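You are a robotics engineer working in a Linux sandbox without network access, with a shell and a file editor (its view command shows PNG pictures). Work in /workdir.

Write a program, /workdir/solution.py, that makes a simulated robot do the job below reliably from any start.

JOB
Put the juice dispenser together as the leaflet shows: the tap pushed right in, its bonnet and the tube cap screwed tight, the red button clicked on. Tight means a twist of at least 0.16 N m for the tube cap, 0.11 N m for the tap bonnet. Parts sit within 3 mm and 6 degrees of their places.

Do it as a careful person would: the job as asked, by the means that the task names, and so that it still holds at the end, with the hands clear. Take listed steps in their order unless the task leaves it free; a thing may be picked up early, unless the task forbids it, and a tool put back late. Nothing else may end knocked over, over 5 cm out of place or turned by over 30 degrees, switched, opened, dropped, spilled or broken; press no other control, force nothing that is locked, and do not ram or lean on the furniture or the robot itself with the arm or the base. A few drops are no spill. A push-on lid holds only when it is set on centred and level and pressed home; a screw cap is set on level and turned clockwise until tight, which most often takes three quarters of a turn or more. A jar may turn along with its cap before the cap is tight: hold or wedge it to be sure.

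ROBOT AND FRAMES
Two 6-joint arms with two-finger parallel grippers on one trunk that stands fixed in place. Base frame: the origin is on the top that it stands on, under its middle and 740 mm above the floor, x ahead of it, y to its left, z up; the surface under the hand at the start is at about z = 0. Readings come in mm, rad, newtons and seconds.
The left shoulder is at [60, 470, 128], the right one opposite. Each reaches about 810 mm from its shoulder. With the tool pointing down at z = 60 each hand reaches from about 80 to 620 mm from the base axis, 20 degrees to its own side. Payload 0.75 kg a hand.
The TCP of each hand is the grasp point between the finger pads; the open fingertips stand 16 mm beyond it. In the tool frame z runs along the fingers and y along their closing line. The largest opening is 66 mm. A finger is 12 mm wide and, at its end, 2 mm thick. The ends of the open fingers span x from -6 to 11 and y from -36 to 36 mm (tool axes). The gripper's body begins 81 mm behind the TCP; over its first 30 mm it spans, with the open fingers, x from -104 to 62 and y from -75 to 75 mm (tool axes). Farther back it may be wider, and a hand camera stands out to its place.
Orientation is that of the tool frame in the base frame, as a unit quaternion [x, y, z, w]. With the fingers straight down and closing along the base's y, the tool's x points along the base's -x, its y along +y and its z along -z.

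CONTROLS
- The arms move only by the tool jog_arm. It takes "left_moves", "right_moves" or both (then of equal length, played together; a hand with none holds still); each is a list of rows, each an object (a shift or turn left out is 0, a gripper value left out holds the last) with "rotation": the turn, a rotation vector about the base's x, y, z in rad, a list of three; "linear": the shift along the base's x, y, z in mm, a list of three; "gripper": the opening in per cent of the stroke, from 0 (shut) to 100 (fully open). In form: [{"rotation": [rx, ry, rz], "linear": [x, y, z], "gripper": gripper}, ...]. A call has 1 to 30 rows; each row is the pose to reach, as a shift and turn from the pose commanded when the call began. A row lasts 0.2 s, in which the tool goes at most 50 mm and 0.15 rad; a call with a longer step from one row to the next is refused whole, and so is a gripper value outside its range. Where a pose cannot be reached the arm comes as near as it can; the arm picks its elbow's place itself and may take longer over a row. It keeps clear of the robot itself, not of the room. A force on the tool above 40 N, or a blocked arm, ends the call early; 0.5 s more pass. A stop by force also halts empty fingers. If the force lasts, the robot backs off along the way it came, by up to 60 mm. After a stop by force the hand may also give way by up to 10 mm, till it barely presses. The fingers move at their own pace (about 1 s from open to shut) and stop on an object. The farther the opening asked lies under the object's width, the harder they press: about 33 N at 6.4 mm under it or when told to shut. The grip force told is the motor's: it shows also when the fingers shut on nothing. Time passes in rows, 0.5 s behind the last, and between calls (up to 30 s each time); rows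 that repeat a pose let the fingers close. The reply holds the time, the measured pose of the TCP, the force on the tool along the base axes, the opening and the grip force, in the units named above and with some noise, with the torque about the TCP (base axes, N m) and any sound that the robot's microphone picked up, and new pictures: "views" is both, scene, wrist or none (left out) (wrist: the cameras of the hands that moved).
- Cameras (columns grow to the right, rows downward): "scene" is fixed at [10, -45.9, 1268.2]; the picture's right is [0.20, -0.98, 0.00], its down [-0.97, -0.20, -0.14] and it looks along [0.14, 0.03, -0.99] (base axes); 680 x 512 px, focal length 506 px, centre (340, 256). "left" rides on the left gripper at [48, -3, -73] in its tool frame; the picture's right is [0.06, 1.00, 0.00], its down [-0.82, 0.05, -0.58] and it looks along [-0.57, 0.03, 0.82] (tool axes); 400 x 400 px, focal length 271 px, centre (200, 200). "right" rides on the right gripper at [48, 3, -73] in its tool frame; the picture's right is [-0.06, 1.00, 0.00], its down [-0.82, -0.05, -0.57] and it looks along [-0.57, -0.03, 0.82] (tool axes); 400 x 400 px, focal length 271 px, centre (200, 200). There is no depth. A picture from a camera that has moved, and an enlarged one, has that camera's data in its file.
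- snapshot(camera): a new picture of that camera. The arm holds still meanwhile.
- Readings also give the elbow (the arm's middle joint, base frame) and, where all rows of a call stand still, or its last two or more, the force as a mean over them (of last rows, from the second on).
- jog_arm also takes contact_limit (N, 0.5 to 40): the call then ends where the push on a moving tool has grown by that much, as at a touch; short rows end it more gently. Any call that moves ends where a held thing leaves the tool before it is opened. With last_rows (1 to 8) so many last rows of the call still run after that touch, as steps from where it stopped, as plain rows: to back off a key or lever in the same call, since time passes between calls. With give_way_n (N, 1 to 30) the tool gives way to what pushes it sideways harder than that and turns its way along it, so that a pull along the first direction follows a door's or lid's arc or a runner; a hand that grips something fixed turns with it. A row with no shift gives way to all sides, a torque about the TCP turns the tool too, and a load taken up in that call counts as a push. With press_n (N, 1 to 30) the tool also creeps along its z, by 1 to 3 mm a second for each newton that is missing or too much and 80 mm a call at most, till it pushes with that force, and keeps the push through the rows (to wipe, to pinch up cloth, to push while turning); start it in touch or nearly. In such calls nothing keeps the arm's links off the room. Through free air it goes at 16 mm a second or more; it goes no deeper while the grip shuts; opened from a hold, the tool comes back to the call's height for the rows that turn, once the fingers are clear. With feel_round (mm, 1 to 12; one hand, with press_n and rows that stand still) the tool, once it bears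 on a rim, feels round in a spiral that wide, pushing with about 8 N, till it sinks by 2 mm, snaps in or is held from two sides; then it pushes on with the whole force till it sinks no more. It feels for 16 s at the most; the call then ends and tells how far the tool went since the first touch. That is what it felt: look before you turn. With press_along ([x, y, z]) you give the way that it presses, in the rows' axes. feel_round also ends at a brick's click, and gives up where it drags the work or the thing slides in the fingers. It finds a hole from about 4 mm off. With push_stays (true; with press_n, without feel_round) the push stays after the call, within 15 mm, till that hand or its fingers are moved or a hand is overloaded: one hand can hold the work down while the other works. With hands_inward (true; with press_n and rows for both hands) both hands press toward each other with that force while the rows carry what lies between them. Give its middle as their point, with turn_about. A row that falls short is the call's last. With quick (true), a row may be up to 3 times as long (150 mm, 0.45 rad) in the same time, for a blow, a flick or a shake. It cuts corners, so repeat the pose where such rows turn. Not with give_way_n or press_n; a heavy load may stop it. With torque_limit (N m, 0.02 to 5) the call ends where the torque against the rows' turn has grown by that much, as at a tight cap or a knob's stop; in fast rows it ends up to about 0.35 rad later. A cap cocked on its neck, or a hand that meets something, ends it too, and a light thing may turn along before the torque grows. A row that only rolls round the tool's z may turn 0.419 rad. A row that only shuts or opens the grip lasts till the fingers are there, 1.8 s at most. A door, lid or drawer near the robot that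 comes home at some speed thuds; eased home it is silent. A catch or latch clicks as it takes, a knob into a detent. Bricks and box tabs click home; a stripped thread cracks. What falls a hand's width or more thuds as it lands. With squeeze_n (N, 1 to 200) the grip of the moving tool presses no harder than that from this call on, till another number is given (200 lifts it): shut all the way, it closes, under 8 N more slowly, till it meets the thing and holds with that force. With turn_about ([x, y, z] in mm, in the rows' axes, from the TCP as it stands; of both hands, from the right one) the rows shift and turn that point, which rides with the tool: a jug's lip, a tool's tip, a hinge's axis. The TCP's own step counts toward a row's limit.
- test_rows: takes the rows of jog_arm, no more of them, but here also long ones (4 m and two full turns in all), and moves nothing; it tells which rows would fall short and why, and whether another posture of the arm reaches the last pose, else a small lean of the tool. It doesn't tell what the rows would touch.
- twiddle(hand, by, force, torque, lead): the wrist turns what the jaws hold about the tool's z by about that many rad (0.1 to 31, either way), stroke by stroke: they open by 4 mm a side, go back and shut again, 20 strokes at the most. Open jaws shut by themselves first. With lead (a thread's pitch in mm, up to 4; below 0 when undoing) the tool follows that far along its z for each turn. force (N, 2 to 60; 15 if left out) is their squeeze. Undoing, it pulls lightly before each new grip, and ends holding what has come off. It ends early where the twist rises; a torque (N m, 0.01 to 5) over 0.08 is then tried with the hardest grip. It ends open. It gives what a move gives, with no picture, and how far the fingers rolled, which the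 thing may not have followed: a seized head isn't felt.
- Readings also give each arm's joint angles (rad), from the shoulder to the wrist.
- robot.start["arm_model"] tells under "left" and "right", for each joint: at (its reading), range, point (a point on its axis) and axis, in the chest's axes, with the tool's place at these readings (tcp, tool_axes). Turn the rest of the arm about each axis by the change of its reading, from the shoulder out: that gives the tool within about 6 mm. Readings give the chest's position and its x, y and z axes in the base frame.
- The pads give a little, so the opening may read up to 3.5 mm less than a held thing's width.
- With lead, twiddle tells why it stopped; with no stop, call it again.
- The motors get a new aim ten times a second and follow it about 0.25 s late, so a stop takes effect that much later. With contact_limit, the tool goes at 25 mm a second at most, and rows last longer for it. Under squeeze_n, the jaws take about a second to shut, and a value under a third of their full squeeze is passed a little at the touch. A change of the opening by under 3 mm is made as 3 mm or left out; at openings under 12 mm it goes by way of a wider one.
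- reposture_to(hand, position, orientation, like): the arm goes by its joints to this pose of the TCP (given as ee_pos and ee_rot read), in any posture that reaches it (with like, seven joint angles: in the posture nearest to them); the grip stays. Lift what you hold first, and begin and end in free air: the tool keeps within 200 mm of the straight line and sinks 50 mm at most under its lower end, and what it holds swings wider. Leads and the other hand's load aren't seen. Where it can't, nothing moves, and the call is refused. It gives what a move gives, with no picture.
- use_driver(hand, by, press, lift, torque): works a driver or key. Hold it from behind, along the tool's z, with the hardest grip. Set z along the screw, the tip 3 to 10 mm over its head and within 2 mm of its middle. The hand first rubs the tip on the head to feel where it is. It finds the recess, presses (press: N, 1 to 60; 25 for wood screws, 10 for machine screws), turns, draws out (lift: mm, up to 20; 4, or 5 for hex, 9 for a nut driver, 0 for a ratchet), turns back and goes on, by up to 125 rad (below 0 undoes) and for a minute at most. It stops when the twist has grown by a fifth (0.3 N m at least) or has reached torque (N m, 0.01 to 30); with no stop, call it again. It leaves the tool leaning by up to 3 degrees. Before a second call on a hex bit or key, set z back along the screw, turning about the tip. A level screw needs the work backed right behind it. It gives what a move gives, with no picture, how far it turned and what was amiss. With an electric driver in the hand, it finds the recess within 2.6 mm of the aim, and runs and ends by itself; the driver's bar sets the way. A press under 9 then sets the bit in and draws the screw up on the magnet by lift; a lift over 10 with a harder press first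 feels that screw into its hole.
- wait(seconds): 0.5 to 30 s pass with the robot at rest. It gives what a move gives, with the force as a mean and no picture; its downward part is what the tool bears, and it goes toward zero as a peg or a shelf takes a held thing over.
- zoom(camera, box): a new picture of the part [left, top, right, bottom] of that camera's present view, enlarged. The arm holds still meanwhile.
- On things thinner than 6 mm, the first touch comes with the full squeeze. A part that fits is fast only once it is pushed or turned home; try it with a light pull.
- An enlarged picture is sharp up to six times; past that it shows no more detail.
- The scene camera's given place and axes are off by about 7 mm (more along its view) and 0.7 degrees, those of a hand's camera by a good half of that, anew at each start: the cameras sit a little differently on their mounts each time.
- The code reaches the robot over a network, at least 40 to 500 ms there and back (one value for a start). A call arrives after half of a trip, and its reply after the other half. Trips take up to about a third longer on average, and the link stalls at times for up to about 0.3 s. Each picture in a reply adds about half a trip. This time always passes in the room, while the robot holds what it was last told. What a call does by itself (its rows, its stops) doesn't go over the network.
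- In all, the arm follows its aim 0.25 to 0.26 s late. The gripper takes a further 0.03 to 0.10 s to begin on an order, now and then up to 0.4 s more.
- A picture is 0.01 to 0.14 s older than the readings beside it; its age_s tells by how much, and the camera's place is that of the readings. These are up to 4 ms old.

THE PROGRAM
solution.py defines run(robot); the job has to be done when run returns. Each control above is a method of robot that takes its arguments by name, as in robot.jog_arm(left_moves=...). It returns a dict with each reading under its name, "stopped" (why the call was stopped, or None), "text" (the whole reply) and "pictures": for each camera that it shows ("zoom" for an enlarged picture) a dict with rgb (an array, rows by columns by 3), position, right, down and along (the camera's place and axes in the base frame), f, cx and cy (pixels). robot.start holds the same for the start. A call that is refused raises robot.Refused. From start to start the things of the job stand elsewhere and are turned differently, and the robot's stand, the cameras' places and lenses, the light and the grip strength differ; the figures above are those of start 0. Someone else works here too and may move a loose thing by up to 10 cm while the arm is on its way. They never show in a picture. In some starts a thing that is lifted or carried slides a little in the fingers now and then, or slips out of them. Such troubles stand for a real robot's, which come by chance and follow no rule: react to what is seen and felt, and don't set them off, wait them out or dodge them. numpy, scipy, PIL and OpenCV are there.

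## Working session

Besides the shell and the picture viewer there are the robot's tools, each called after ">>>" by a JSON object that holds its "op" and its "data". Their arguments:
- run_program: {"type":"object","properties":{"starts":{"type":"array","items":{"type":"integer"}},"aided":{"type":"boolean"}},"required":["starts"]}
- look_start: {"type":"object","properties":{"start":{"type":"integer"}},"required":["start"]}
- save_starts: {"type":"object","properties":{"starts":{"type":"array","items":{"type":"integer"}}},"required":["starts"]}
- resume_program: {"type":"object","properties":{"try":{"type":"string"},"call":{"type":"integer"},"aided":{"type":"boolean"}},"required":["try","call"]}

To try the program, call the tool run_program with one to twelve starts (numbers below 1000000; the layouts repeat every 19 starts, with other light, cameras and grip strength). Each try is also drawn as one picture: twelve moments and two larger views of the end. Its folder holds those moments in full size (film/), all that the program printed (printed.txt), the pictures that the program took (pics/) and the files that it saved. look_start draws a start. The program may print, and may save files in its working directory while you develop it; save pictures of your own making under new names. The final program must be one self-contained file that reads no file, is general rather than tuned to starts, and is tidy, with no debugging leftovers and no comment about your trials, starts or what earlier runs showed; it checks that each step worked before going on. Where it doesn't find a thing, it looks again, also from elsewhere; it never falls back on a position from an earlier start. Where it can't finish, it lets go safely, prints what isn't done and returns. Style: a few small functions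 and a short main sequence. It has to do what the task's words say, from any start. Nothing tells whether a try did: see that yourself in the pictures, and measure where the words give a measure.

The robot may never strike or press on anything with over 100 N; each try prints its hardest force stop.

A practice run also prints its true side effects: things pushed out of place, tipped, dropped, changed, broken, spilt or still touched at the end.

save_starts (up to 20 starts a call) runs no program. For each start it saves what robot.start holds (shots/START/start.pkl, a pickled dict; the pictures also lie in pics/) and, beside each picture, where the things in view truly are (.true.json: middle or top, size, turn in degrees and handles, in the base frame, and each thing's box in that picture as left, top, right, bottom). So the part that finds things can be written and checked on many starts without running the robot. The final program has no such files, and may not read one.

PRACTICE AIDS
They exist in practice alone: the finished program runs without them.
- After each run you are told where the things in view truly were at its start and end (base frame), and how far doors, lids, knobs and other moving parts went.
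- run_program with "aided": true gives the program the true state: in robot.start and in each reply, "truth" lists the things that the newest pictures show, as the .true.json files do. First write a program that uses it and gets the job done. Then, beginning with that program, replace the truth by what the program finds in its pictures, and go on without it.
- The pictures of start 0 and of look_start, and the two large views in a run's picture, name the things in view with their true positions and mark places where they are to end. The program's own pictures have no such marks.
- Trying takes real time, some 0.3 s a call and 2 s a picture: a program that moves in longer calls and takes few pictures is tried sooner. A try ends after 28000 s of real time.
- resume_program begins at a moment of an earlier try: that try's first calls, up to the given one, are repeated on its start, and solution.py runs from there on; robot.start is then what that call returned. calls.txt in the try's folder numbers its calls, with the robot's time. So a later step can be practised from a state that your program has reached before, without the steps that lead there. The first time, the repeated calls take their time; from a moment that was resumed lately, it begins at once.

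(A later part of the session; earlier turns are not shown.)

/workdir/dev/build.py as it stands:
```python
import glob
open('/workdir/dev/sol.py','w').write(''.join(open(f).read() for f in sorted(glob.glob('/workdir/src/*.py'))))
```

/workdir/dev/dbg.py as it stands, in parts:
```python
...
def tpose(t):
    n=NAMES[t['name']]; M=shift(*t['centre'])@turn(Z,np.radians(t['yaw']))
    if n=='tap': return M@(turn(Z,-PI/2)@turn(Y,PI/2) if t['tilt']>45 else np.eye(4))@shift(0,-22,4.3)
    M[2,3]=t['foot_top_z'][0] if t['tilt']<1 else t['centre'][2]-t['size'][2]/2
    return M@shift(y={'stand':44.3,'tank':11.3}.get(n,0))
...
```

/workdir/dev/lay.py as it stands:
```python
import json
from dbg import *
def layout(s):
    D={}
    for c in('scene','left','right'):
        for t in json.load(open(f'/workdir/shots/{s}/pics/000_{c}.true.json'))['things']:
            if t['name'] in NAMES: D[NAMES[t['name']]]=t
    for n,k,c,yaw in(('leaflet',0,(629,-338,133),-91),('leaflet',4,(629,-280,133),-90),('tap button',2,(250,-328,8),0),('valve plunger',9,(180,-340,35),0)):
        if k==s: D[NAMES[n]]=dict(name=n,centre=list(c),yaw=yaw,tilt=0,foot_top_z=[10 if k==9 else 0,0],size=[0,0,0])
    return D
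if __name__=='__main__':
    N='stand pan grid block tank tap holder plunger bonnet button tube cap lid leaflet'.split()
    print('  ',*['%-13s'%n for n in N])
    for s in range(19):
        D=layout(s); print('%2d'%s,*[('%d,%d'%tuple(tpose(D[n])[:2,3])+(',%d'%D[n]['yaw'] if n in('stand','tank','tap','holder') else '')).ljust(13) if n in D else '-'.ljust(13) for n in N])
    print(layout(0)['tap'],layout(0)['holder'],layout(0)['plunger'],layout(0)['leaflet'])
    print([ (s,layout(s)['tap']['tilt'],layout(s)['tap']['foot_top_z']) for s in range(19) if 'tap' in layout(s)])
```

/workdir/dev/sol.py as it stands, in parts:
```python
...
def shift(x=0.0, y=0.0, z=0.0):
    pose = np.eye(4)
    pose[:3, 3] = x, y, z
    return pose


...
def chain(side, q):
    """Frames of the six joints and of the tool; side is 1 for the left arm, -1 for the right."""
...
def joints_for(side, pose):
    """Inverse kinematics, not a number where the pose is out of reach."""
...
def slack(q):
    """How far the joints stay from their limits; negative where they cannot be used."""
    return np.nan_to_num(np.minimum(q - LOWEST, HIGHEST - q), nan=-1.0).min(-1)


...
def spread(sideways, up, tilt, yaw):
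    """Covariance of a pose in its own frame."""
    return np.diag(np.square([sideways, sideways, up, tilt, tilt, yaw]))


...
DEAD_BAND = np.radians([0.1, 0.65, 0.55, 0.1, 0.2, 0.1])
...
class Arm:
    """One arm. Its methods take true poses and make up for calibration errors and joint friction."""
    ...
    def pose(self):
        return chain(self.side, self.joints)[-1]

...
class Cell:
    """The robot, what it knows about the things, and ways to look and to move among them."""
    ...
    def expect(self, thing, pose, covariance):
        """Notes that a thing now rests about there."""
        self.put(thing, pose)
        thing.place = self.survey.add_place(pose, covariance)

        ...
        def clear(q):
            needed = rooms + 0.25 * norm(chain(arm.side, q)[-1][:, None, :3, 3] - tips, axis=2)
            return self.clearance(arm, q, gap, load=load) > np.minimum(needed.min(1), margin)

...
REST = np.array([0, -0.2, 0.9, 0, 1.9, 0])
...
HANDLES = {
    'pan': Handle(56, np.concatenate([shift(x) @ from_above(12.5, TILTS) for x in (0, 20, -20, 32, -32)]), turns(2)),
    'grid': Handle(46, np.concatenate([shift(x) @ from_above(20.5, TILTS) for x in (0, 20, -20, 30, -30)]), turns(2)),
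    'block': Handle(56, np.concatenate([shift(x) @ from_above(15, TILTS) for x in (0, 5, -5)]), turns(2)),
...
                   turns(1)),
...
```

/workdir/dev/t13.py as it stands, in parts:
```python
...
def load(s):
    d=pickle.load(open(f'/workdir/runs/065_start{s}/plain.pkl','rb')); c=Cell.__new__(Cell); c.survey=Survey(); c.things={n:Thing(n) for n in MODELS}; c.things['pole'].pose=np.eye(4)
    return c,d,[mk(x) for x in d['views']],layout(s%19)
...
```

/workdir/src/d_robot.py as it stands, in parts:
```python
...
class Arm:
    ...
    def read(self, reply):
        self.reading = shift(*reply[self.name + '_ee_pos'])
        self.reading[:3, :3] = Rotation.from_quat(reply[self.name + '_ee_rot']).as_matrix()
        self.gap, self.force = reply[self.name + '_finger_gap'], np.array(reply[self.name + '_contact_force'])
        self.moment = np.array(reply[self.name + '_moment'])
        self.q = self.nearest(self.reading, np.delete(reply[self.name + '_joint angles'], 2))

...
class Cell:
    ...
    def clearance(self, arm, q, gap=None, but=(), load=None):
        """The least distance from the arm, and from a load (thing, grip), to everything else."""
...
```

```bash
    'tank': Handle(3, np.concatenate([side @ shift(y=r) @ from_above(102, TILTS) for side in turns(24) for r in (-63.5, 63.5)]),
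                   turns(1)),
    'tap': Handle(55, np.array([shift(z=-4.5) @ turn(Z, tilt) @ turn(Y, side) @ turn(Z, roll) @ shift(-2.5, 0, -9)
                                for tilt in TILTS for side in (PI / 2, -PI / 2) for roll in (PI / 2, -PI / 2)]), turns(1)),
    'plunger': Handle(7, from_above(43, TILTS), turns(36)),
    'bonnet': Handle(32.6, from_above(9, TILTS, 0), turns(36)),
    'button': Handle(22, from_above(9, TILTS), turns(36)),
    'tube': Handle(40, from_above(104, TILTS), turns(36)),
    'cap': Handle(48.6, from_above(9, TILTS, 0), turns(36)),
    'lid': Handle(25.4, from_above(39.5, TILTS), turns(36)),
}
LIFT = np.array([30 * UP, 60 * UP])


def opening(thing, extra):
    return min(FULL_GAP, max(HANDLES[thing.name].width + extra, 16))


def effort(cell, arm, poses, offsets, gap, but=(), load=None):
    """How awkward it is to be at each pose and at these offsets from it; infinite where it cannot be."""
    q = joints_for(arm.side, np.stack([poses] + [shift(*offset) @ poses for offset in offsets], 1))
    free = slack(q).min(1)
    free[np.abs(q - q[:, :1]).max((1, 2)) > 1] = -1
    cost, ok = np.full(len(poses), np.inf), free > 0
    if ok.any():
        room = cell.clearance(arm, q[ok], gap, but, load).min(1)
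        cost[ok] = (np.where(room > 0, 0.08 * np.maximum(15 - room, 0), np.inf)
                    + 4 * np.maximum(0.35 - free[ok], 0) + 0.1 * np.abs(q[ok, 0, 5]))
    return cost


def best_turn(cell, arm, thing, pose, grasps, offsets, gap):
    """For each grasp the least effort with the thing at this pose, and the turn of the thing that gives it."""
    spins = HANDLES[thing.name].turns
    cost = effort(cell, arm, ((pose @ spins)[None] @ grasps[:, None]).reshape(-1, 4, 4), offsets, gap, [thing])
    cost = cost.reshape(len(grasps), -1)
    return cost.min(1), spins[cost.argmin(1)]


def plan_grasp(cell, arm, thing, start, goal, offsets):
    """The effort and the grasp with which the arm best takes the thing from one pose to another."""
    grasps = HANDLES[thing.name].grasps
    take, spins = best_turn(cell, arm, thing, start, grasps, LIFT, opening(thing, 22))
    bring, _ = best_turn(cell, arm, thing, goal, grasps, offsets, opening(thing, 4))
    lean, slant = (np.arccos((-(start @ grasps)[:, Z, :3] @ way).clip(-1, 1)) for way in (UP, FREE_SIGHT))
    cost = take + bring + 2 * lean + slant + 0.01 * np.abs(grasps[:, X, 3])
    return cost.min(), (spins @ grasps)[cost.argmin()]


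def spot(cell, arm, thing):
    """Measures a resting thing from where the hand is, allowing for its having shifted."""
    view = cell.hand_view(arm)
    if not cell.sight(view, thing):
        cell.expect(thing, thing.pose, on_table(thing.pose, 8, 0.15))
        if not cell.sight(view, thing, 0.5):
            raise Trouble(f'the {thing.name} is not where it was')


def check_hold(cell, view, arm):
    if arm.gap < HANDLES[arm.held.name].width - 6 or not cell.sight_held(view, arm):
        raise Trouble(f'the {arm.held.name} is not properly in the hand')


def pick(cell, arm, thing, grasp):
    """Closes in on the thing by sight, grips it and lifts it."""
    cell.travel(arm, shift(z=60) @ thing.pose @ grasp, opening(thing, 22))
    for height in 25, 0:
        spot(cell, arm, thing)
        arm.glide(shift(z=height + 5) @ thing.pose @ grasp)
        arm.settle(shift(z=height) @ thing.pose @ grasp, (1.5, 1.5, 3) if height else (0.8, 0.8, 1.0))
    grip = inv(arm.pose) @ thing.pose
    arm.set_gap(0)
    arm.held, arm.grip, thing.base = thing, grip, None
    arm.glide(shift(z=40) @ arm.pose)
    check_hold(cell, cell.hand_view(arm), arm)


def release(cell, arm, way):
    """Opens the fingers a little and draws them off along the given way."""
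    thing = arm.held
    arm.relax()
    arm.held = None
    arm.set_gap(opening(thing, 10))
    cell.expect(thing, thing.pose, spread(2, 1.5, 0.02, 0.03))
    arm.glide(shift(*way) @ arm.pose)


def put_down(cell, arm, pose):
    """Sets the held thing on the table."""
    thing = arm.held
    _, spins = best_turn(cell, arm, thing, pose, inv(arm.grip)[None], LIFT, opening(thing, 10))
    pose = pose @ spins[0]
    cell.travel(arm, shift(z=35) @ pose @ inv(arm.grip))
    check_hold(cell, cell.hand_view(arm), arm)
    tool = pose @ inv(arm.grip)
    arm.glide(shift(z=8) @ tool, 6)
    arm.glide(shift(z=1) @ tool, 3, free=False)
    arm.push(tool, -UP, arm.force[Z] + 4, 5, 2)
    release(cell, arm, 50 * UP)
    cell.expect(thing, pose, on_table(pose, 3, 0.05))
    spot(cell, arm, thing)
    cell.travel(arm, REST)


def free_poses(cell, thing, remoteness, keep_off=()):
    """Poses in which the thing could rest on the table, at spots that are well clear and not remote."""
    spots = table_grid([(80, -400), (500, 401)], 20).reshape(-1, 3)
    obstacles = [(other.model, other.pose) for other in cell.known(but=[thing])] + list(keep_off)
    obstacles += [(ARM_BASE, shift(*shoulder)) for shoulder in SHOULDER.values()]
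    room = np.min([distance(model, pose, spots + 5 * UP) for model, pose in obstacles], axis=0) - EXTENT[thing.name]
    cost = np.where(room > 35, remoteness(spots) - np.minimum(room, 90), np.inf)
    lying = LOOKS[thing.name][0] if thing.name in LOOKS else turns(1)
    lying = lying[lying[:, Z, :3] @ thing.pose[Z, :3] > min(0.5, (lying[:, Z, :3] @ thing.pose[Z, :3]).max() - 0.01)]
    for _ in range(6):
        if np.isfinite(cost.min()):
            spot = spots[cost.argmin()]
            cost[norm(spots - spot, axis=1) < 45] = np.inf
            yield from shift(*spot) @ lying[::max(1, len(lying) // 9)]


def move_aside(cell, thing, keep_off):
    """Takes a loose thing to the nearest free spot that is clear of the given bodies."""
    plans = [(*plan_grasp(cell, arm, thing, thing.pose, pose, LIFT), arm, pose)
             for pose in free_poses(cell, thing, lambda spots: norm(spots - thing.pose[:3, 3], axis=1), keep_off)
             for arm in cell.arms]
    cost, grasp, arm, pose = min(plans, key=lambda plan: plan[0], default=(np.inf, None, None, None))
    if np.isinf(cost):
        raise Trouble(f'the {thing.name} cannot be moved aside')
    pick(cell, arm, thing, grasp)
    put_down(cell, arm, pose)


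def hand_over(cell, thing, goal, offsets):
    """Lays the thing where some arm can take it on to the goal."""
    best = np.inf, None, None, None
    for pose in free_poses(cell, thing, lambda spots: np.hypot(spots[:, X] - 60, np.abs(spots[:, Y]) + 470)):
        onward = min(plan_grasp(cell, arm, thing, pose, goal, offsets)[0] for arm in cell.arms)
        for arm in cell.arms if onward < best[0] else ():
            cost, grasp = plan_grasp(cell, arm, thing, thing.pose, pose, LIFT)
            best = min(best, (cost + onward, grasp, arm, pose), key=lambda plan: plan[0])
    cost, grasp, arm, pose = best
    if np.isinf(cost):
        raise Trouble(f'no arm can bring the {thing.name} to its place')
    pick(cell, arm, thing, grasp)
    put_down(cell, arm, pose)


def fetch(cell, thing, goal, offsets):
    """Picks the thing up with the arm that brings it to the goal best, and returns that arm."""
    for _ in range(3):
        cost, grasp, arm = min(((*plan_grasp(cell, arm, thing, thing.pose, goal, offsets), arm) for arm in cell.arms),
                               key=lambda plan: plan[0])
        if np.isfinite(cost):
            pick(cell, arm, thing, grasp)
            return arm
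        hand_over(cell, thing, goal, offsets)
    raise Trouble(f'no arm can bring the {thing.name} to its place')
E
cat > src/g_steps.py <<'E'


# ---------------------------------------------------------------- fitting the parts

# Where a part ends in its parent, and how much it can shift there. The heights are counted from that place along the
# way out: where the hand looks, where the part meets the opening, how far it slides in freely, and where it is let go.
# Then the push that it gets, and the things that guide it there.
Seat = namedtuple('Seat', 'parent place play looks mouth free rest force marks')
SWING = adjoint(shift(y=TAP_OUT)) @ spread(1.5, 0.5, 0.003, 0.05) @ adjoint(shift(y=TAP_OUT)).T
SNUG = spread(1, 1, 0.015, 0.01)
SEATS = {
    'pan': Seat('stand', shift(0, -120.2, 6), SNUG, (34, 16), 4, 0, 0, 3, ['stand']),
    'grid': Seat('stand', shift(0, -120.5, 10), SNUG, (43, 25), 13, 0, 0, 3, ['stand']),
    'block': Seat('stand', shift(z=112), SNUG, (53, 35), 23, 0, 0, 3, ['stand']),
    'tank': Seat('stand', shift(z=135), spread(1.2, 0.3, 0.002, 0.04), (42, 24), 12, 0, 0, 3, ['stand']),
    'tap': Seat('tank', shift(0, -TAP_OUT, SPIGOT_HEIGHT), SWING + SNUG, (50, 35), 21, 21, 0, 14, ['stand', 'tank']),
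    'plunger': Seat('tap', shift(z=-6.3), spread(1, 0.7, 0.04, 0.01), (55, 42), 29.3, 0, 0, 2, ['tap']),
    'bonnet': Seat('tap', shift(z=11), SNUG, (58, 42), 20, 12.4, 6, 5, ['tap', 'plunger']),
    'button': Seat('tap', shift(z=32), SNUG, (37, 21), 12, 4, 0, 32, ['tap', 'plunger']),
    'tube': Seat('tank', shift(z=4), spread(1, 1.5, 0.02, 0.01), (132, 60, 28), 17, 0, 0, 3, ['stand', 'tank']),
    'cap': Seat('tube', shift(z=108), SNUG, (40, 24), 12, 6, 6, 4, ['tube']),
    'lid': Seat('tank', shift(z=112), SNUG, (45, 25), 8, 0, 0, 8, ['stand', 'tank']),
}
ON_TAP = ('plunger', 'bonnet', 'button')
DITHER = (0, 0), (1, 0), (-1, 0), (0, 1), (0, -1), (1.8, 0), (-1.8, 0)


def seat_of(cell, thing):
    """The pose in which the part belongs, and the way out of it."""
    seat = SEATS[thing.name]
    pose = cell.things[seat.parent].pose @ seat.place
    return pose, -pose[:3, Y] if thing.name == 'tap' else pose[:3, Z]


def expect_seated(cell, thing, height=0):
    pose, out = seat_of(cell, thing)
    cell.expect(thing, shift(*height * out) @ pose, SEATS[thing.name].play)


def misfit(cell, thing, height):
    """How far a part is beside its seat, how far above the given height, and by what angle it is askew."""
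    pose, out = seat_of(cell, thing)
    offset, spins = thing.pose[:3, 3] - pose[:3, 3], HANDLES[thing.name].turns
    if len(spins) > 2:
        angle = np.arccos(min(thing.pose[:3, Z] @ pose[:3, Z], 1))
    else:
        angle = min(apart(thing.pose, pose @ spin)[1] for spin in spins)
    return norm(np.cross(offset, out)), offset @ out - height, angle


def look_at_seat(cell, arm, thing, afresh):
    """Measures the things that guide a part, which may have shifted, and the part if it is held."""
    seat = SEATS[thing.name]
    view = cell.hand_view(arm, seat_of(cell, thing)[0][:3, 3] + 25 * UP, 2) if thing.name in ON_TAP else cell.hand_view(arm)
    if arm.held:
        check_hold(cell, view, arm)
    seen = []
    for mark in (cell.things[name] for name in seat.marks):
        if afresh and mark.name in SEATS:
            expect_seated(cell, mark)
        seen.append(cell.sight(view, mark))
    return view if seen[0] or seen[-1] else None


def clear_look(cell, arm, tool, target):
    """The tool pose beside the given one from which the held thing hides least of the target."""
    steps = np.array([(0, 0, 0)] + [(r * np.cos(a), r * np.sin(a), 0) for r in (12, 24, 36) for a in circle(8)])
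    poses, lens = np.array([shift(*step) @ tool for step in steps]), arm.lens
    cost, shown = effort(cell, arm, poses, [], arm.gap, load=(arm.held, arm.grip)), []
    for pose in poses:
        into = inv(pose @ cell.survey.mount(lens.stance))
        lens.blockers = [(other.model, into @ (pose @ arm.grip if other is arm.held else other.pose))
                         for other in cell.known(but=[target]) if other is arm.held or other.base]
        shown.append(len(lens.project(target.model, into @ target.pose)[0]))
    return poses[np.argmin(0.2 * cost + norm(steps, axis=1) / 120 - np.array(shown) / max(*shown, 1))]


def tool_over(cell, arm, spin, height, aside=(0, 0)):
    """The tool pose that holds the part at this height over its seat; a part for the stem is kept in line with it."""
    thing = arm.held
    pose, out = seat_of(cell, thing)
    if 'plunger' in SEATS[thing.name].marks:
        stem = apply(inv(pose) @ cell.things['plunger'].pose, 50 * UP)
        pose = pose @ shift(*stem[:2] * np.clip((height - 8) / 6, thing.name == 'button', 1))
    tool = shift(*height * out) @ pose @ spin @ inv(arm.grip)
    across = tool[:3, Y] - out * (tool[:3, Y] @ out)
    return shift(*aside[0] * np.cross(across, out) + aside[1] * across) @ tool


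def enter(cell, arm, spin, aside):
    """Feels the held part into its opening and pushes it in; tells whether it went."""
    seat = SEATS[arm.held.name]
    out = seat_of(cell, arm.held)[1]
    arm.glide(tool_over(cell, arm, spin, seat.looks[-1]))
    arm.glide(tool_over(cell, arm, spin, seat.mouth + 5, aside), 5)
    arm.settle(tool_over(cell, arm, spin, seat.mouth + 3, aside), 0.4 + np.abs(out))
    for height in max(seat.mouth - 7.5, seat.free), seat.free:
        goal = tool_over(cell, arm, spin, height, aside)
        arm.glide(goal, 3, free=False)
        if -arm.error(goal)[:3] @ out > 4:
            return False
    goal = tool_over(cell, arm, spin, seat.rest, aside)
    arm.push(goal, -out, min(seat.force + max(arm.force @ out, 0), 35), 6, 2)
    return -arm.error(goal)[:3] @ out < 4 and (cell.snapped or arm.held.name != 'button')


def insert(cell, arm, spin):
    """Brings the held part to its seat by sight, trying a little to each side if it does not go in."""
    thing = arm.held
    seat = SEATS[thing.name]
    cell.travel(arm, tool_over(cell, arm, spin, seat.looks[0]))
    for attempt, aside in enumerate(DITHER):
        seen = False
        for k, height in enumerate(seat.looks[-1:] if attempt else seat.looks):
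            arm.glide(tool_over(cell, arm, spin, height), 8)
            arm.glide(clear_look(cell, arm, tool_over(cell, arm, spin, height), cell.things[seat.parent]))
            seen |= bool(look_at_seat(cell, arm, thing, k == 0))
        if not seen:
            raise Trouble(f'the place for the {thing.name} does not show')
        if enter(cell, arm, spin, aside):
            return
        arm.relax()
    arm.glide(tool_over(cell, arm, spin, seat.looks[0]), 8)
    raise Trouble(f'the {thing.name} does not go in')


def check_seated(cell, arm, thing, height):
    """Looks whether the part sits at this height over its seat."""
    for _ in range(2):
        view = look_at_seat(cell, arm, thing, True) or cell.hand_view(arm)
        pose, out = seat_of(cell, thing)
        cell.expect(thing, thing.pose, SEATS[thing.name].play + spread(2, 2, 0.02, 0.03))
        if cell.sight(view, thing):
            beside, above, askew = misfit(cell, thing, height)
            if beside < 3.5 and abs(above) < 3.5 and askew < 0.11:
                thing.base = cell.things[SEATS[thing.name].parent]
                return
        next(views_of(cell, arm, thing.pose[:3, 3], (170, 230), 1), None)
    raise Trouble(f'the {thing.name} does not sit in its place')


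def brace(cell, arm, busy):
    """Holds the tank down at the back of its rim, with shut fingers, clear of the other arm's postures."""
    slants = np.radians(np.arange(-50, 51, 10))
    poses = cell.things['tank'].pose @ np.array(
        [turn(Z, side) @ shift(0, 63.5, 120) @ turn(Z, slant) @ turn(X, PI / 2 + 0.36) @ turn(Z, roll) @ shift(x, 0, 8)
         for side in np.radians([45, -45, 55, -55]) for roll, x in ((PI / 2, 11.3), (-PI / 2, -15.7)) for slant in slants])
    cost = effort(cell, arm, shift(z=14) @ poses, [25 * UP], 0) + 0.5 * np.tile(np.abs(slants), 8)
    ok = np.isfinite(cost)
    room = np.min([arm.room_beside(joints_for(arm.side, poses[ok]), q) for q in busy], axis=0, initial=np.inf)
    cost[ok] += np.where(room > 0, 0.05 * np.maximum(40 - room, 0), np.inf)
    if np.isinf(cost.min()):
        raise Trouble(f'the {arm.name} arm cannot hold the tank down')
    pose = poses[cost.argmin()]
    cell.travel(arm, shift(z=35) @ pose, 0)
    arm.glide(shift(z=14) @ pose)
    arm.settle(shift(z=12) @ pose, (2, 2, 2))
    arm.glide(shift(z=6) @ pose, 3)
    arm.push(pose, -UP, max(arm.force[Z], 0) + 18, 12)


def withdraw(cell, arm):
    """Lifts the hand off whatever it touches and parks the arm."""
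    if np.abs(arm.joints - REST).max() > 0.1:
        arm.relax()
        if cell.clearance(arm, arm.joints) < 8 and slack(joints_for(arm.side, shift(z=30) @ arm.pose)) > -0.1:
            arm.glide(shift(z=30) @ arm.pose)
        cell.travel(arm, REST)


def fit(cell, thing):
    """Fetches a part, sets it in its place and checks it."""
    seat = SEATS[thing.name]
    goal, out = seat_of(cell, thing)
    offsets = np.outer([seat.looks[-1], seat.looks[0]], out)
    arm = fetch(cell, thing, goal, offsets)
    spin = best_turn(cell, arm, thing, goal, inv(arm.grip)[None], offsets, arm.gap + 4)[1][0]
    if thing.name in ON_TAP:
        tools = [tool_over(cell, arm, spin, height) for height in (0, *seat.looks)]
        brace(cell, arm.other, joints_for(arm.side, np.array(tools)))
    insert(cell, arm, spin)
    release(cell, arm, 40 * out)
    withdraw(cell, arm.other)
    check_seated(cell, arm, thing, seat.rest)
    withdraw(cell, arm)


# ---------------------------------------------------------------- bringing the stand within reach

# Where the left hand reaches tap and tube from straight above, with the stand's front toward the robot or away from it.
WORKPLACES = shift(255, 55) @ turn(Z, -PI / 2), shift(195, 60) @ turn(Z, PI / 2)
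RING_PINCHES = np.concatenate([turn(Z, side) @ shift(y=69) @ half @ from_above(143, TILTS[:7])
                               for side in np.radians(np.arange(-150, 151, 15)) for half in turns(2)])
# The point of the stand about which its friction on the table acts, and how far that friction is spread.
FOOT_CENTRE, FOOT_RADIUS = np.array([0, -30, 0]), 90


def workplace(cell):
    return min(WORKPLACES, key=lambda pose: apart(pose, cell.things['stand'].pose)[1])


def clear_the_way(cell, stand):
    """Moves loose parts out of the path along which the stand is to be drawn."""
    path = [(stand.model[:1], pose) for pose in between(stand.pose, workplace(cell), 30, 0.1)]
    for thing in cell.known():
        if thing.name in HANDLES and not thing.base:
            points = apply(thing.pose, SURFACE[thing.name]) * (1, 1, 0)
            if min(distance(model, pose, points).min() for model, pose in path) < 25:
                persist(cell, thing, lambda cell, thing: move_aside(cell, thing, path))


def drag(cell, arm, stand, goal):
    """Draws the stand by its ring toward the goal, pinching where it will turn as it should."""
    pinches = stand.pose @ RING_PINCHES
    moves = (goal @ RING_PINCHES - pinches)[:, :3, 3] * (1, 1, 0)
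    levers = (pinches[:, :3, 3] - apply(stand.pose, FOOT_CENTRE)) * (1, 1, 0)
    yaws = np.cross(levers, moves)[:, Z] / (FOOT_RADIUS ** 2 + (levers ** 2).sum(1))
    cost = 10 * np.abs(yaws - to_vector(goal @ inv(stand.pose))[5]) + np.arccos(-pinches[:, Z, Z].clip(-1, 1))
    cost += effort(cell, arm, pinches, [40 * UP], 26, [stand])
    cost += effort(cell, arm, goal @ RING_PINCHES, [40 * UP], 26, [stand])
    if np.isinf(cost.min()):
        raise Trouble('the stand is out of reach')
    pinch, move, yaw = RING_PINCHES[cost.argmin()], moves[cost.argmin()], yaws[cost.argmin()]
    cell.travel(arm, shift(z=40) @ stand.pose @ pinch, 26)
    spot(cell, arm, stand)
    arm.glide(shift(z=5) @ stand.pose @ pinch)
    arm.settle(stand.pose @ pinch, (1.5, 1.5, 1))
    start = arm.pose
    arm.set_gap(0)
    for share in np.linspace(0, 1, int(norm(move) / 20) + 2)[1:]:
        arm.push(nudged(start, share * np.r_[move, 0, 0, yaw]), move / norm(move), 33, 0, 6)
    arm.relax()
    cell.expect(stand, arm.pose @ inv(start) @ stand.pose, on_table(stand.pose, 6, 0.1))
    arm.set_gap(26)
    arm.glide(shift(z=45) @ arm.pose)
    next(views_of(cell, arm, apply(stand.pose, np.array([0, -30, 80])), (260, 340), 1), None)
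    spot(cell, arm, stand)


def bring_near(cell, stand):
    """Draws the stand, a short way at a time, to where the screw caps can be turned."""
    for _ in range(12):
        goal = workplace(cell)
        length, angle = apart(stand.pose, goal)
        if length < 12 and angle < 0.15:
            return withdraw(cell, cell.left)
        drag(cell, cell.left, stand, between(stand.pose, goal, 80, 0.4)[0])
    raise Trouble('the stand does not come within reach')


# ---------------------------------------------------------------- screwing

def free_rolls(cell, arm, thing):
    """The longest run of postures, in clockwise order, in which the upright hand can be around the thing."""
    q = np.tile(joints_for(arm.side, shift(*thing.pose[:3, 3]) @ from_above(9, [0], 0)[0]), (113, 1))
    q[:, 5] = -arm.side * np.linspace(-2.8, 2.8, len(q))
    near = [other for other in cell.known() if norm(other.pose[:2, 3] - thing.pose[:2, 3]) < 10]
    free = (slack(q) > -0.1) & (cell.clearance(arm, q, opening(thing, 9), [o for o in near if o.name != 'tank']) > 3.5)
    runs = np.split(np.arange(len(q)), np.flatnonzero(np.diff(free)) + 1)
    run = max(runs, key=lambda run: free[run].sum() - 0.02 * abs(run.mean() - len(q) / 2))
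    if free[run].sum() < 8:
        raise Trouble(f'there is no room to turn the {thing.name}')
    return q[run]


def straddle(cell, arm, thing):
    """Brings the open, upright fingers around a fitted part; returns the postures through which they can turn it."""
    rolls = free_rolls(cell, arm, thing)
    for height in 38, 22:
        cell.travel(arm, shift(z=height) @ chain(arm.side, rolls[len(rolls) // 2])[-1], opening(thing, 12))
        view = look_at_seat(cell, arm, thing, True) or cell.hand_view(arm)
        cell.expect(thing, thing.pose, spread(2, 2, 0.02, 0.01))
        if not cell.sight(view, thing):
            raise Trouble(f'the {thing.name} does not show')
        rolls = free_rolls(cell, arm, thing)
    tool = chain(arm.side, rolls[len(rolls) // 2])[-1]
    arm.settle(shift(z=20) @ tool, (1, 1, 3))
    arm.glide(shift(z=3) @ tool, 5)
    return rolls


def regrip(cell, arm, thing, tool):
    """Opens the fingers around the thing, takes them to the tool pose and shuts them."""
    arm.relax()
    arm.set_gap(opening(thing, 9))
    arm.follow([joints_for(arm.side, tool)])
    arm.settle(tool, (0.8, 0.8, 1))
    arm.set_gap(0)
    if abs(arm.gap + 1.5 - HANDLES[thing.name].width) > 4:
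        raise Trouble(f'the fingers miss the {thing.name}')


def leave(cell, arm, thing):
    """Lets go of a screwed part and checks that it is right down."""
    arm.relax()
    arm.set_gap(opening(thing, 9))
    arm.glide(shift(z=35) @ arm.pose)
    expect_seated(cell, thing)
    check_seated(cell, arm, thing, 0)
    withdraw(cell, arm)


def tighten(arm, tool, span, torque, force=None):
    """Turns the gripped part clockwise from the tool pose by up to the span; tells whether it took the torque."""
    turned, twist = 0.0, 0.0
    while turned < span - 0.02:
        step = min(0.07 if twist > 0.08 or force else 0.22, span - turned)
        arm.bear(tool @ turn(Z, turned), tool @ turn(Z, turned + step), force)
        turned, twist = turned + step, arm.twist()
        if twist > torque - 0.04 and arm.twist(4) > torque:
            return True
    return False


def screw_bonnet(cell, bonnet):
    arm = cell.left
    rolls = straddle(cell, arm, bonnet)
    tool, span = chain(arm.side, rolls[0])[-1], abs(rolls[-1, 5] - rolls[0, 5])
    left = max(misfit(cell, bonnet, 0)[1], 0)
    for turned in np.arange(0, 10 * PI, span):
        regrip(cell, arm, bonnet, shift(z=-min(turned / PI, left)) @ tool)
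        if tighten(arm, shift(z=-min(turned / PI, left)) @ tool, span, 0.18):
            return leave(cell, arm, bonnet)
    raise Trouble('the bonnet does not come tight')


def wedge(cell, arm, cap, tool):
    """Leans the tube till its foot jams in the socket and turns the cap on; tells whether it came tight."""
    foot = cell.things['tube'].pose[:3, 3]
    inward = SHOULDER[arm.side] - foot
    pivot = shift(*foot) @ turn(Z, np.arctan2(inward[Y], inward[X])) @ shift(x=20)
    leans = pivot @ turn(Y, np.radians([0, 0, 0, 0, 3, 6, 8, 10, 11, 12, 13])) @ inv(pivot) @ tool
    regrip(cell, arm, cap, tool)
    for last, pose in zip(leans, leans[1:]):
        arm.bear(last, pose, 12)
    tight = tighten(arm, leans[-1], 1.1, 0.23, 12)
    arm.relax()
    leans = leans[:2:-1] @ turn(Z, to_vector(inv(leans[-1]) @ arm.pose)[5])
    for last, pose in zip(leans, leans[1:]):
        arm.bear(last, pose, 8)
    return tight


def screw_cap(cell, cap):
    """Runs the cap down while pressing the tube against its socket, and then tightens it with the tube wedged."""
    arm = cell.left
    rolls = straddle(cell, arm, cap)
    left, span = max(misfit(cell, cap, 0)[1], 0), abs(rolls[-1, 5] - rolls[0, 5])
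    for turned in np.arange(0, 4.6 * PI, span):
        tool = shift(z=-min(1.5 * turned / PI, left)) @ chain(arm.side, rolls[0])[-1]
        regrip(cell, arm, cap, tool)
        poses = tool @ turn(Z, np.r_[0, 0, np.arange(0, span, 0.4)])
        for last, pose in zip(poses, poses[1:]):
            arm.bear(last, pose, 13)
            if arm.twist() > 0.2:
                break
    tool = shift(z=-left) @ chain(arm.side, rolls[np.abs(rolls[:, 5] - 0.4 * arm.side).argmin()])[-1]
    if not any(wedge(cell, arm, cap, tool) for _ in range(10)):
        raise Trouble('the cap does not come tight')
    leave(cell, arm, cap)


def square_up(cell, bonnet):
    """Takes the tap by its bonnet, pushes it home once more and swings the tank to the middle of its notch."""
    arm, stand = cell.left, cell.things['stand']
    rolls = straddle(cell, arm, bonnet)
    tool = chain(arm.side, rolls[len(rolls) // 2])[-1]
    regrip(cell, arm, bonnet, tool)
    inward = cell.things['tap'].pose[:3, Y]
    arm.push(tool, inward, max(-arm.force @ inward, 0) + 10, 8, 2)
    arm.relax()
    aside = apply(inv(stand.pose), bonnet.pose[:3, 3])[X]
    goal = shift(*-aside * stand.pose[:3, X]) @ arm.pose @ turn(Z, aside / TAP_OUT)
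    arm.glide(goal, 3, free=False)
    arm.settle(goal, (1.5, 1, 3))
    cell.expect(cell.things['tank'], stand.pose @ SEATS['tank'].place, SEATS['tank'].play)
    leave(cell, arm, bonnet)
E
cat > src/h_main.py <<'E'


# ---------------------------------------------------------------- the job

def recover(cell, thing):
    """Frees the hands after a mishap and finds out where the thing has got to."""
    for arm in cell.arms:
        arm.relax()
        if arm.held and arm.gap > HANDLES[thing.name].width - 6 and cell.sight_held(cell.hand_view(arm), arm, 0.25):
            withdraw(cell, arm.other)
            put_down(cell, arm, next(free_poses(cell, thing, lambda spots: norm(spots - thing.pose[:3, 3], axis=1))))
            return
        arm.held = None
        arm.set_gap(min(arm.gap + 12, FULL_GAP))
        withdraw(cell, arm)
    if not thing.base:
        find(cell, thing)


def persist(cell, thing, action):
    """Does something with a thing, starting over when it goes wrong."""
    for _ in range(3):
        try:
            return action(cell, thing)
        except Trouble as trouble:
            print(f'{thing.name}: {trouble}; trying again')
            recover(cell, thing)
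    action(cell, thing)


STEPS = [('fit the drip pan', fit, 'pan'), ('fit the drip grid', fit, 'grid'), ('fit the cooling block', fit, 'block'),
         ('clear the way for the stand', clear_the_way, 'stand'), ('bring the stand within reach', bring_near, 'stand'),
         ('fit the tank', fit, 'tank'), ('push the tap in', fit, 'tap'), ('fit the plunger', fit, 'plunger'),
         ('set the bonnet on', fit, 'bonnet'), ('screw the bonnet tight', screw_bonnet, 'bonnet'),
         ('click the button on', fit, 'button'), ('fit the ice tube', fit, 'tube'),
         ('set the cap on', fit, 'cap'), ('screw the cap tight', screw_cap, 'cap'),
         ('square the tank up', square_up, 'bonnet'), ('put the lid on', fit, 'lid')]


def run(robot):
    cell, to_do = Cell(robot), list(STEPS)
    try:
        look_around(cell)
        while to_do:
            _, action, name = to_do[0]
            persist(cell, cell.things[name], action)
            to_do.pop(0)
    except Trouble as trouble:
        print(f'Stopped: {trouble}. Not done:', ', '.join(step[0] for step in to_do))
E
cd dev; python3 build.py; python3 -c "import sol"; wc -l sol.py
```

```text
1726 sol.py
```

```bash
cd /workdir/dev; cat > mock.py <<'E'
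import sys,pickle,time,traceback,json
import numpy as np, sol
from sol import *
from dbg import tpose,vec
from lay import layout
import importlib; importlib.reload(sol); from sol import *
np.set_printoptions(precision=1,suppress=True,linewidth=200)
class Robot:
    class Refused(Exception): pass
    def __init__(s): s.start=pickle.load(open('/workdir/shots/0/start.pkl','rb'))
OUT=[]; ROOM=[99,'']
def jog(self,poses,gap=None):
    q=joints_for(self.side,poses[-1])
    if np.isnan(q).any(): OUT.append('[unreachable]'); return False
    self.reading=self.command=poses[-1]; self.q=q; self.force=np.zeros(3)
    if gap is not None: self.gap=gap or max(0,HANDLES[CUR[0]].width-1.5 if CUR[0] in HANDLES and self.side==CUR[1] else 0)
    if self.held: self.held.pose=self.pose@self.grip
    return True
CUR=['',1]
sol.DEAD_BAND[:]=0
Arm.jog=jog
def push(self,goal,way,force,beyond=4,step=3): self.jog([goal]); self.cell.snapped=True
Arm.push=push
def bear(self,last,goal,force=None): self.jog([goal]); self.n=getattr(self,'n',0)+1
Arm.bear=bear
Arm.twist=lambda self,readings=1: .3 if self.n%40>37 else 0
Cell.hand_view=lambda self,arm,point=None,zoom=2: arm.lens
Cell.sight=lambda self,view,thing,least=0: True
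Cell.sight_held=lambda self,view,arm,least=0: True
def wrapf(name,f):
    g=getattr(sol,name)
    def h(*a,**k): f(*a,**k); return g(*a,**k)
    setattr(sol,name,h)
def onpick(cell,arm,thing,grasp):
    CUR[:]=thing.name,arm.side; P=thing.pose@grasp
    OUT.append('%s:%s lean %d'%(thing.name,arm.name[0],round(np.degrees(np.arccos(min(1,-P[2,2]))))))
wrapf('pick',onpick)
wrapf('put_down',lambda c,a,p: OUT.append('->(%d,%d)'%tuple(p[:2,3])))
wrapf('enter',lambda c,a,s,d: OUT.append('q6 %d sl %.2f'%(np.degrees(a.q[5]),slack(a.q))))
wrapf('drag',lambda c,a,s,g: (OUT.append('d'),CUR.__setitem__(0,'')))
def onregrip(c,a,t,tool): CUR[:]=t.name,a.side
wrapf('regrip',onregrip)
fr=sol.free_rolls
def free_rolls(c,a,t):
    r=fr(c,a,t); m='rolls %d..%d'%tuple(np.degrees(r[[0,-1],5]))
    if OUT[-1]!=m: OUT.append(m)
    return r
sol.free_rolls=free_rolls
def go(s):
    c=Cell(Robot()); D=layout(s); T=c.things; T['clutter'].pose=None
    for n in D: c.expect(T[n],tpose(D[n]),spread(1,1,.01,.01))
    T['plunger'].base=T['holder']
    for a in c.arms: a.jog([chain(a.side,REST)[-1]])
    t=time.time(); OUT.clear()
    for text,action,name in STEPS:
        try: action(c,T[name])
        except Trouble as e:
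            OUT.append('!!!! %s: %s (line %s)'%(text,e,[f.name for f in traceback.extract_tb(e.__traceback__)][1:])); break
        OUT.append('|')
    print(s,'%.0fs'%(time.time()-t),' '.join(OUT),flush=True); return c
if __name__=='__main__':
    for s in map(int,sys.argv[1:]): go(s)
E
(timeout 550 python3 mock.py 0 2 4 6 8 10 12 14 16 18 > /tmp/a.txt 2>&1 &  timeout 550 python3 mock.py 1 3 5 7 9 11 13 15 17 > /tmp/b.txt 2>&1; wait); cat /tmp/a.txt /tmp/b.txt
```

```text
0 17s !!!! fit the drip pan: no arm can bring the pan to its place (line ['fit', 'fetch', 'hand_over'])
2 17s !!!! fit the drip pan: no arm can bring the pan to its place (line ['fit', 'fetch', 'hand_over'])
4 47s pan:l lean 32 q6 123 sl 0.32 | grid:l lean 32 q6 124 sl 0.38 | block:l lean 24 q6 138 sl 0.45 | tap:r lean 0 ->(120,-240) | d d d | tank:l lean 16 q6 141 sl 0.43 | tap:r lean 0 ->(160,-100) tap:l lean 8 q6 -72 sl 0.34 | plunger:r lean 16 q6 -151 sl 0.31 | bonnet:r lean 16 q6 -150 sl 0.32 | rolls 120..31 | button:r lean 16 q6 -150 sl 0.32 | tube:r lean 40 q6 154 sl 0.25 | cap:r lean 32 !!!! set the cap on: the right arm cannot go straight to its goal (line ['fit', 'insert', 'glide'])
6 53s pan:l lean 32 q6 142 sl 0.25 | grid:l lean 32 q6 144 sl 0.32 | block:l lean 24 q6 147 sl 0.38 | | d d d | tank:l lean 8 q6 -146 sl 0.35 | tap:r lean 0 ->(80,-100) tap:l lean 24 q6 71 sl 0.34 | plunger:r lean 16 q6 141 sl 0.46 | bonnet:r lean 16 q6 -141 sl 0.47 | rolls 131..42 | button:r lean 16 q6 140 sl 0.50 | tube:r lean 40 q6 -160 sl 0.15 | cap:r lean 32 !!!! set the cap on: the right arm cannot go straight to its goal (line ['fit', 'insert', 'glide'])
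8 41s pan:l lean 32 q6 111 sl 0.43 | grid:l lean 32 q6 116 sl 0.46 | block:l lean 32 q6 127 sl 0.49 | | d d d | tank:l lean 0 q6 142 sl 0.29 | tap:r lean 0 ->(180,-100) tap:l lean 8 q6 -70 sl 0.34 | plunger:r lean 16 q6 -149 sl 0.34 | bonnet:l lean 8 q6 3 sl 0.65 | rolls 117..28 | button:r lean 16 q6 -149 sl 0.35 | tube:r lean 40 q6 -9 sl 0.74 | cap:r lean 32 !!!! set the cap on: the right arm cannot go straight to its goal (line ['fit', 'insert', 'glide'])
10 12s pan:l lean 32 q6 140 sl 0.28 | grid:l lean 32 !!!! fit the drip grid: the left arm finds no free way (line ['fit', 'insert', 'travel'])
12 14s !!!! fit the drip pan: no arm can bring the pan to its place (line ['fit', 'fetch', 'hand_over'])
14 51s pan:l lean 32 q6 156 sl 0.20 | grid:l lean 32 q6 155 sl 0.24 | block:l lean 16 q6 -26 sl 0.65 | | d d | tank:l lean 8 q6 -23 sl 0.50 | tap:r lean 0 ->(100,-120) tap:l lean 8 q6 -73 sl 0.33 | plunger:r lean 16 q6 142 sl 0.38 | bonnet:r lean 16 q6 -151 sl 0.30 | rolls 120..31 | button:r lean 16 q6 -151 sl 0.30 | tube:r lean 40 q6 152 sl 0.28 | cap:r lean 32 !!!! set the cap on: the right arm cannot go straight to its goal (line ['fit', 'insert', 'glide'])
16 35s pan:l lean 32 q6 118 sl 0.24 | grid:l lean 32 q6 121 sl 0.32 | block:l lean 16 q6 -42 sl 0.82 | | d d | tank:l lean 8 q6 -20 sl 0.51 | tap:r lean 0 ->(100,-100) tap:l lean 8 q6 105 sl 0.33 | plunger:r lean 16 q6 -145 sl 0.41 | bonnet:r lean 16 q6 -144 sl 0.43 | rolls 123..34 | button:r lean 24 q6 -140 sl 0.49 | tube:r lean 40 q6 -150 sl 0.33 | cap:r lean 32 !!!! set the cap on: the right arm cannot go straight to its goal (line ['fit', 'insert', 'glide'])
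18 46s pan:r lean 32 q6 93 sl 0.58 | grid:l lean 32 q6 157 sl 0.21 | block:l lean 16 q6 156 sl 0.21 | | d d d d | tank:l lean 8 q6 -17 sl 0.50 | tap:r lean 16 ->(140,-100) tap:l lean 24 q6 -108 sl 0.39 | plunger:r lean 16 q6 135 sl 0.45 | bonnet:r lean 16 q6 -147 sl 0.38 | rolls 126..37 | button:r lean 16 q6 145 sl 0.41 | tube:r lean 40 q6 -153 sl 0.27 | cap:r lean 32 !!!! set the cap on: the right arm cannot go straight to its goal (line ['fit', 'insert', 'glide'])
1 12s pan:r lean 32 q6 93 sl 0.50 | grid:r lean 32 q6 -83 sl 0.57 | block:l lean 24 q6 153 sl 0.27 | | d d d | tank:l lean 16 q6 142 sl 0.45 | !!!! push the tap in: no arm can bring the tap to its place (line ['fit', 'fetch', 'hand_over'])
3 30s pan:l lean 32 q6 116 sl 0.53 | grid:l lean 32 q6 119 sl 0.55 | block:l lean 24 q6 151 sl 0.31 | | d d | tank:l lean 0 q6 -14 sl 0.35 | tap:r lean 0 q6 121 sl 0.58 | plunger:r lean 32 q6 138 sl 0.41 | bonnet:r lean 32 q6 124 sl 0.51 | rolls -80..-160 | button:r lean 24 q6 143 sl 0.36 | tube:r lean 40 q6 0 sl 0.71 | cap:r lean 32 !!!! set the cap on: the right arm cannot go straight to its goal (line ['fit', 'insert', 'glide'])
5 49s pan:l lean 32 q6 123 sl 0.34 | grid:l lean 32 q6 126 sl 0.41 | block:l lean 24 q6 137 sl 0.41 | | d d d | tank:l lean 8 q6 -25 sl 0.50 | tap:r lean 0 ->(100,-100) tap:l lean 8 q6 108 sl 0.43 | plunger:r lean 16 q6 -150 sl 0.33 | bonnet:r lean 16 q6 -151 sl 0.31 | rolls 120..31 | button:r lean 16 q6 -151 sl 0.31 | tube:r lean 40 q6 154 sl 0.26 | cap:r lean 32 !!!! set the cap on: the right arm cannot go straight to its goal (line ['fit', 'insert', 'glide'])
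7 23s pan:l lean 32 q6 114 sl 0.56 | grid:l lean 32 q6 117 sl 0.59 | block:l lean 0 q6 -23 sl 0.35 | | d d | tank:l lean 16 q6 135 sl 0.51 | tap:r lean 0 q6 124 sl 0.66 | plunger:r lean 32 q6 146 sl 0.38 | bonnet:r lean 32 q6 131 sl 0.50 | rolls -77..-160 | button:r lean 32 q6 135 sl 0.47 | tube:l lean 40 q6 102 sl 0.68 | cap:r lean 32 !!!! set the cap on: the right arm cannot go straight to its goal (line ['fit', 'insert', 'glide'])
9 41s pan:l lean 32 q6 143 sl 0.28 | grid:l lean 32 q6 144 sl 0.35 | block:l lean 24 q6 147 sl 0.38 | | d d | tank:l lean 16 q6 144 sl 0.43 | tap:l lean 32 q6 72 sl 0.28 | plunger:r lean 16 q6 141 sl 0.39 | bonnet:r lean 16 q6 -142 sl 0.47 | rolls 123..34 | button:r lean 16 q6 151 sl 0.31 | tube:r lean 40 q6 151 sl 0.31 | cap:r lean 32 !!!! set the cap on: the right arm cannot go straight to its goal (line ['fit', 'insert', 'glide'])
11 12s pan:l lean 32 q6 106 sl 0.40 | grid:l lean 32 q6 113 sl 0.43 | block:l lean 24 q6 130 sl 0.56 | | d d | tank:l lean 8 q6 -16 sl 0.50 | !!!! push the tap in: no arm can bring the tap to its place (line ['fit', 'fetch', 'hand_over'])
13 15s !!!! fit the drip pan: no arm can bring the pan to its place (line ['fit', 'fetch', 'hand_over'])
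15 44s pan:l lean 32 q6 110 sl 0.25 | grid:l lean 32 q6 119 sl 0.29 | block:l lean 0 q6 -34 sl 0.45 | bonnet:r lean 0 ->(120,-200) | d d | tank:l lean 8 q6 -21 sl 0.51 | tap:l lean 8 q6 -76 sl 0.30 | plunger:r lean 16 q6 150 sl 0.32 | bonnet:r lean 16 q6 -143 sl 0.45 | rolls 123..34 | button:r lean 16 q6 -145 sl 0.42 | tube:r lean 40 q6 150 sl 0.33 | cap:r lean 32 !!!! set the cap on: the right arm cannot go straight to its goal (line ['fit', 'insert', 'glide'])
17 7s pan:r lean 40 q6 108 sl 0.43 | grid:l lean 32 q6 -69 sl 0.64 | !!!! fit the cooling block: no arm can bring the block to its place (line ['fit', 'fetch', 'hand_over'])
```

```bash
cd /workdir; python3 - <<'E'
p='src/h_main.py'; s=open(p).read()
s=s.replace('''STEPS = [('fit the drip pan', fit, 'pan'), ('fit the drip grid', fit, 'grid'), ('fit the cooling block', fit, 'block'),
         ('clear the way for the stand', clear_the_way, 'stand'), ('bring the stand within reach', bring_near, 'stand'),
''','''STEPS = [('clear the way for the stand', clear_the_way, 'stand'), ('bring the stand within reach', bring_near, 'stand'),
         ('fit the drip pan', fit, 'pan'), ('fit the drip grid', fit, 'grid'), ('fit the cooling block', fit, 'block'),
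''')
open(p,'w').write(s)
E
cd dev; python3 build.py; cat > t15.py <<'E'
from mock import *
c=go(1); T=c.things; tap=T['tap']; R=c.right
P=tap.pose@HANDLES['tap'].grasps; ok=P[:,2,2]<0; P=P[ok]; q=joints_for(-1,P)
print(np.c_[np.degrees(q),slack(q)*100,c.clearance(R,q,66,[tap]),c.clearance(R,joints_for(-1,shift(z=60)@P),66,[tap])].round())
print([tuple(p[:2,3]) for p in free_poses(c,tap,lambda spots: np.hypot(spots[:, X] - 60, np.abs(spots[:, Y]) + 470))][::9])
c=go(9); R=c.right; print(np.degrees(R.q),R.pose[:3,3],vec(c.things['cap'].pose),vec(c.things['tube'].pose))
E
python3 t15.py
```

```text
1 65s pan:r lean 0 ->(140,-160) grid:l lean 0 ->(480,400) | d d d | pan:r lean 0 ->(80,-160) pan:l lean 32 q6 -10 sl 0.21 | grid:l lean 32 q6 -11 sl 0.20 | block:l lean 8 q6 -29 sl 0.47 | tank:l lean 16 q6 142 sl 0.45 | !!!! push the tap in: no arm can bring the tap to its place (line ['fit', 'fetch', 'hand_over'])
[[  32.  -27.  159.   -0.   48.  123.   12.  -28.   -8.]
 [  34.  -26.  159.   -0.   47.  -55.   13.  -27.   -8.]
 [  21.  -30.  162.   10.   46.  105.    8.  -31.   -8.]
 [  23.  -30.  161.   10.   46.  -73.    8.  -30.   -8.]
 [  41.  -22.  156.   -8.   51.  137.   17.  -24.   -8.]
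 [  43.  -21.  156.   -7.   51.  -41.   18.  -23.   -8.]
 [   8.  -31.  164.   22.   47.   84.    4.  -34.   -8.]
 [  11.  -31.  163.   22.   46.  -93.    5.  -33.   -8.]
 [  48.  -16.  153.  -13.   56.  147.   22.  -19.   -7.]
 [  49.  -15.  153.  -12.   56.  -32.   23.  -19.   -8.]
 [  -5.  -28.  165.   32.   50.   63.    2.  -38.   -8.]
 [  -3.  -29.  165.   32.   50. -114.    2.  -37.   -8.]
 [  53.  -10.  150.  -16.   61.  155.   25.  -17.   -7.]
 [  54.   -9.  150.  -16.   60.  -25.   29.  -17.   -7.]
 [ -17.  -22.  166.   39.   54.   45.    1.  -40.  -11.]
 [ -15.  -23.  166.   39.   54. -133.    1.  -41.  -10.]
 [  57.   -3.  147.  -18.   66.  160.   16.  -11.   -7.]
 [  58.   -2.  146.  -18.   65.  -20.   35.  -11.   -6.]
 [ -27.  -14.  165.   43.   58.   31.    1.  -39.  -12.]
 [ -26.  -16.  165.   43.   58. -148.    1.  -38.  -12.]
 [  60.    3.  143.  -19.   71.  164.    9.   -6.   -6.]
 [  61.    4.  143.  -19.   70.  -16.   41.   -7.   -6.]]
[(np.float64(100.0), np.float64(-100.0)), (np.float64(140.0), np.float64(-140.0)), (np.float64(460.0), np.float64(0.0)), (np.float64(180.0), np.float64(-100.0)), (np.float64(80.0), np.float64(-160.0)), (np.float64(400.0), np.float64(0.0))]
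9 81s grid:l lean 0 ->(160,280) block:l lean 0 ->(400,380) | d d | pan:l lean 32 q6 -8 sl 0.20 | grid:l lean 0 ->(80,220) grid:l lean 32 q6 -10 sl 0.19 | block:l lean 0 q6 -27 sl 0.58 | tank:l lean 16 q6 143 sl 0.44 | tap:l lean 32 q6 72 sl 0.26 | plunger:r lean 16 q6 142 sl 0.38 | bonnet:r lean 16 q6 -152 sl 0.30 | rolls 120..34 | button:r lean 16 q6 -152 sl 0.30 | tube:r lean 40 q6 152 sl 0.28 | cap:r lean 32 q6 117 sl 0.39 !!!! set the cap on: the right arm cannot go straight to its goal (line ['fit', 'release', 'glide'])
[ 59.   35.9  33.7  29.6  96.3 119. ] [256.4  47.7 271.1] [253.2  51.9 253.    0.   -0.  177.1] [253.2  51.9 139.   -0.    0.  -92.9]
```

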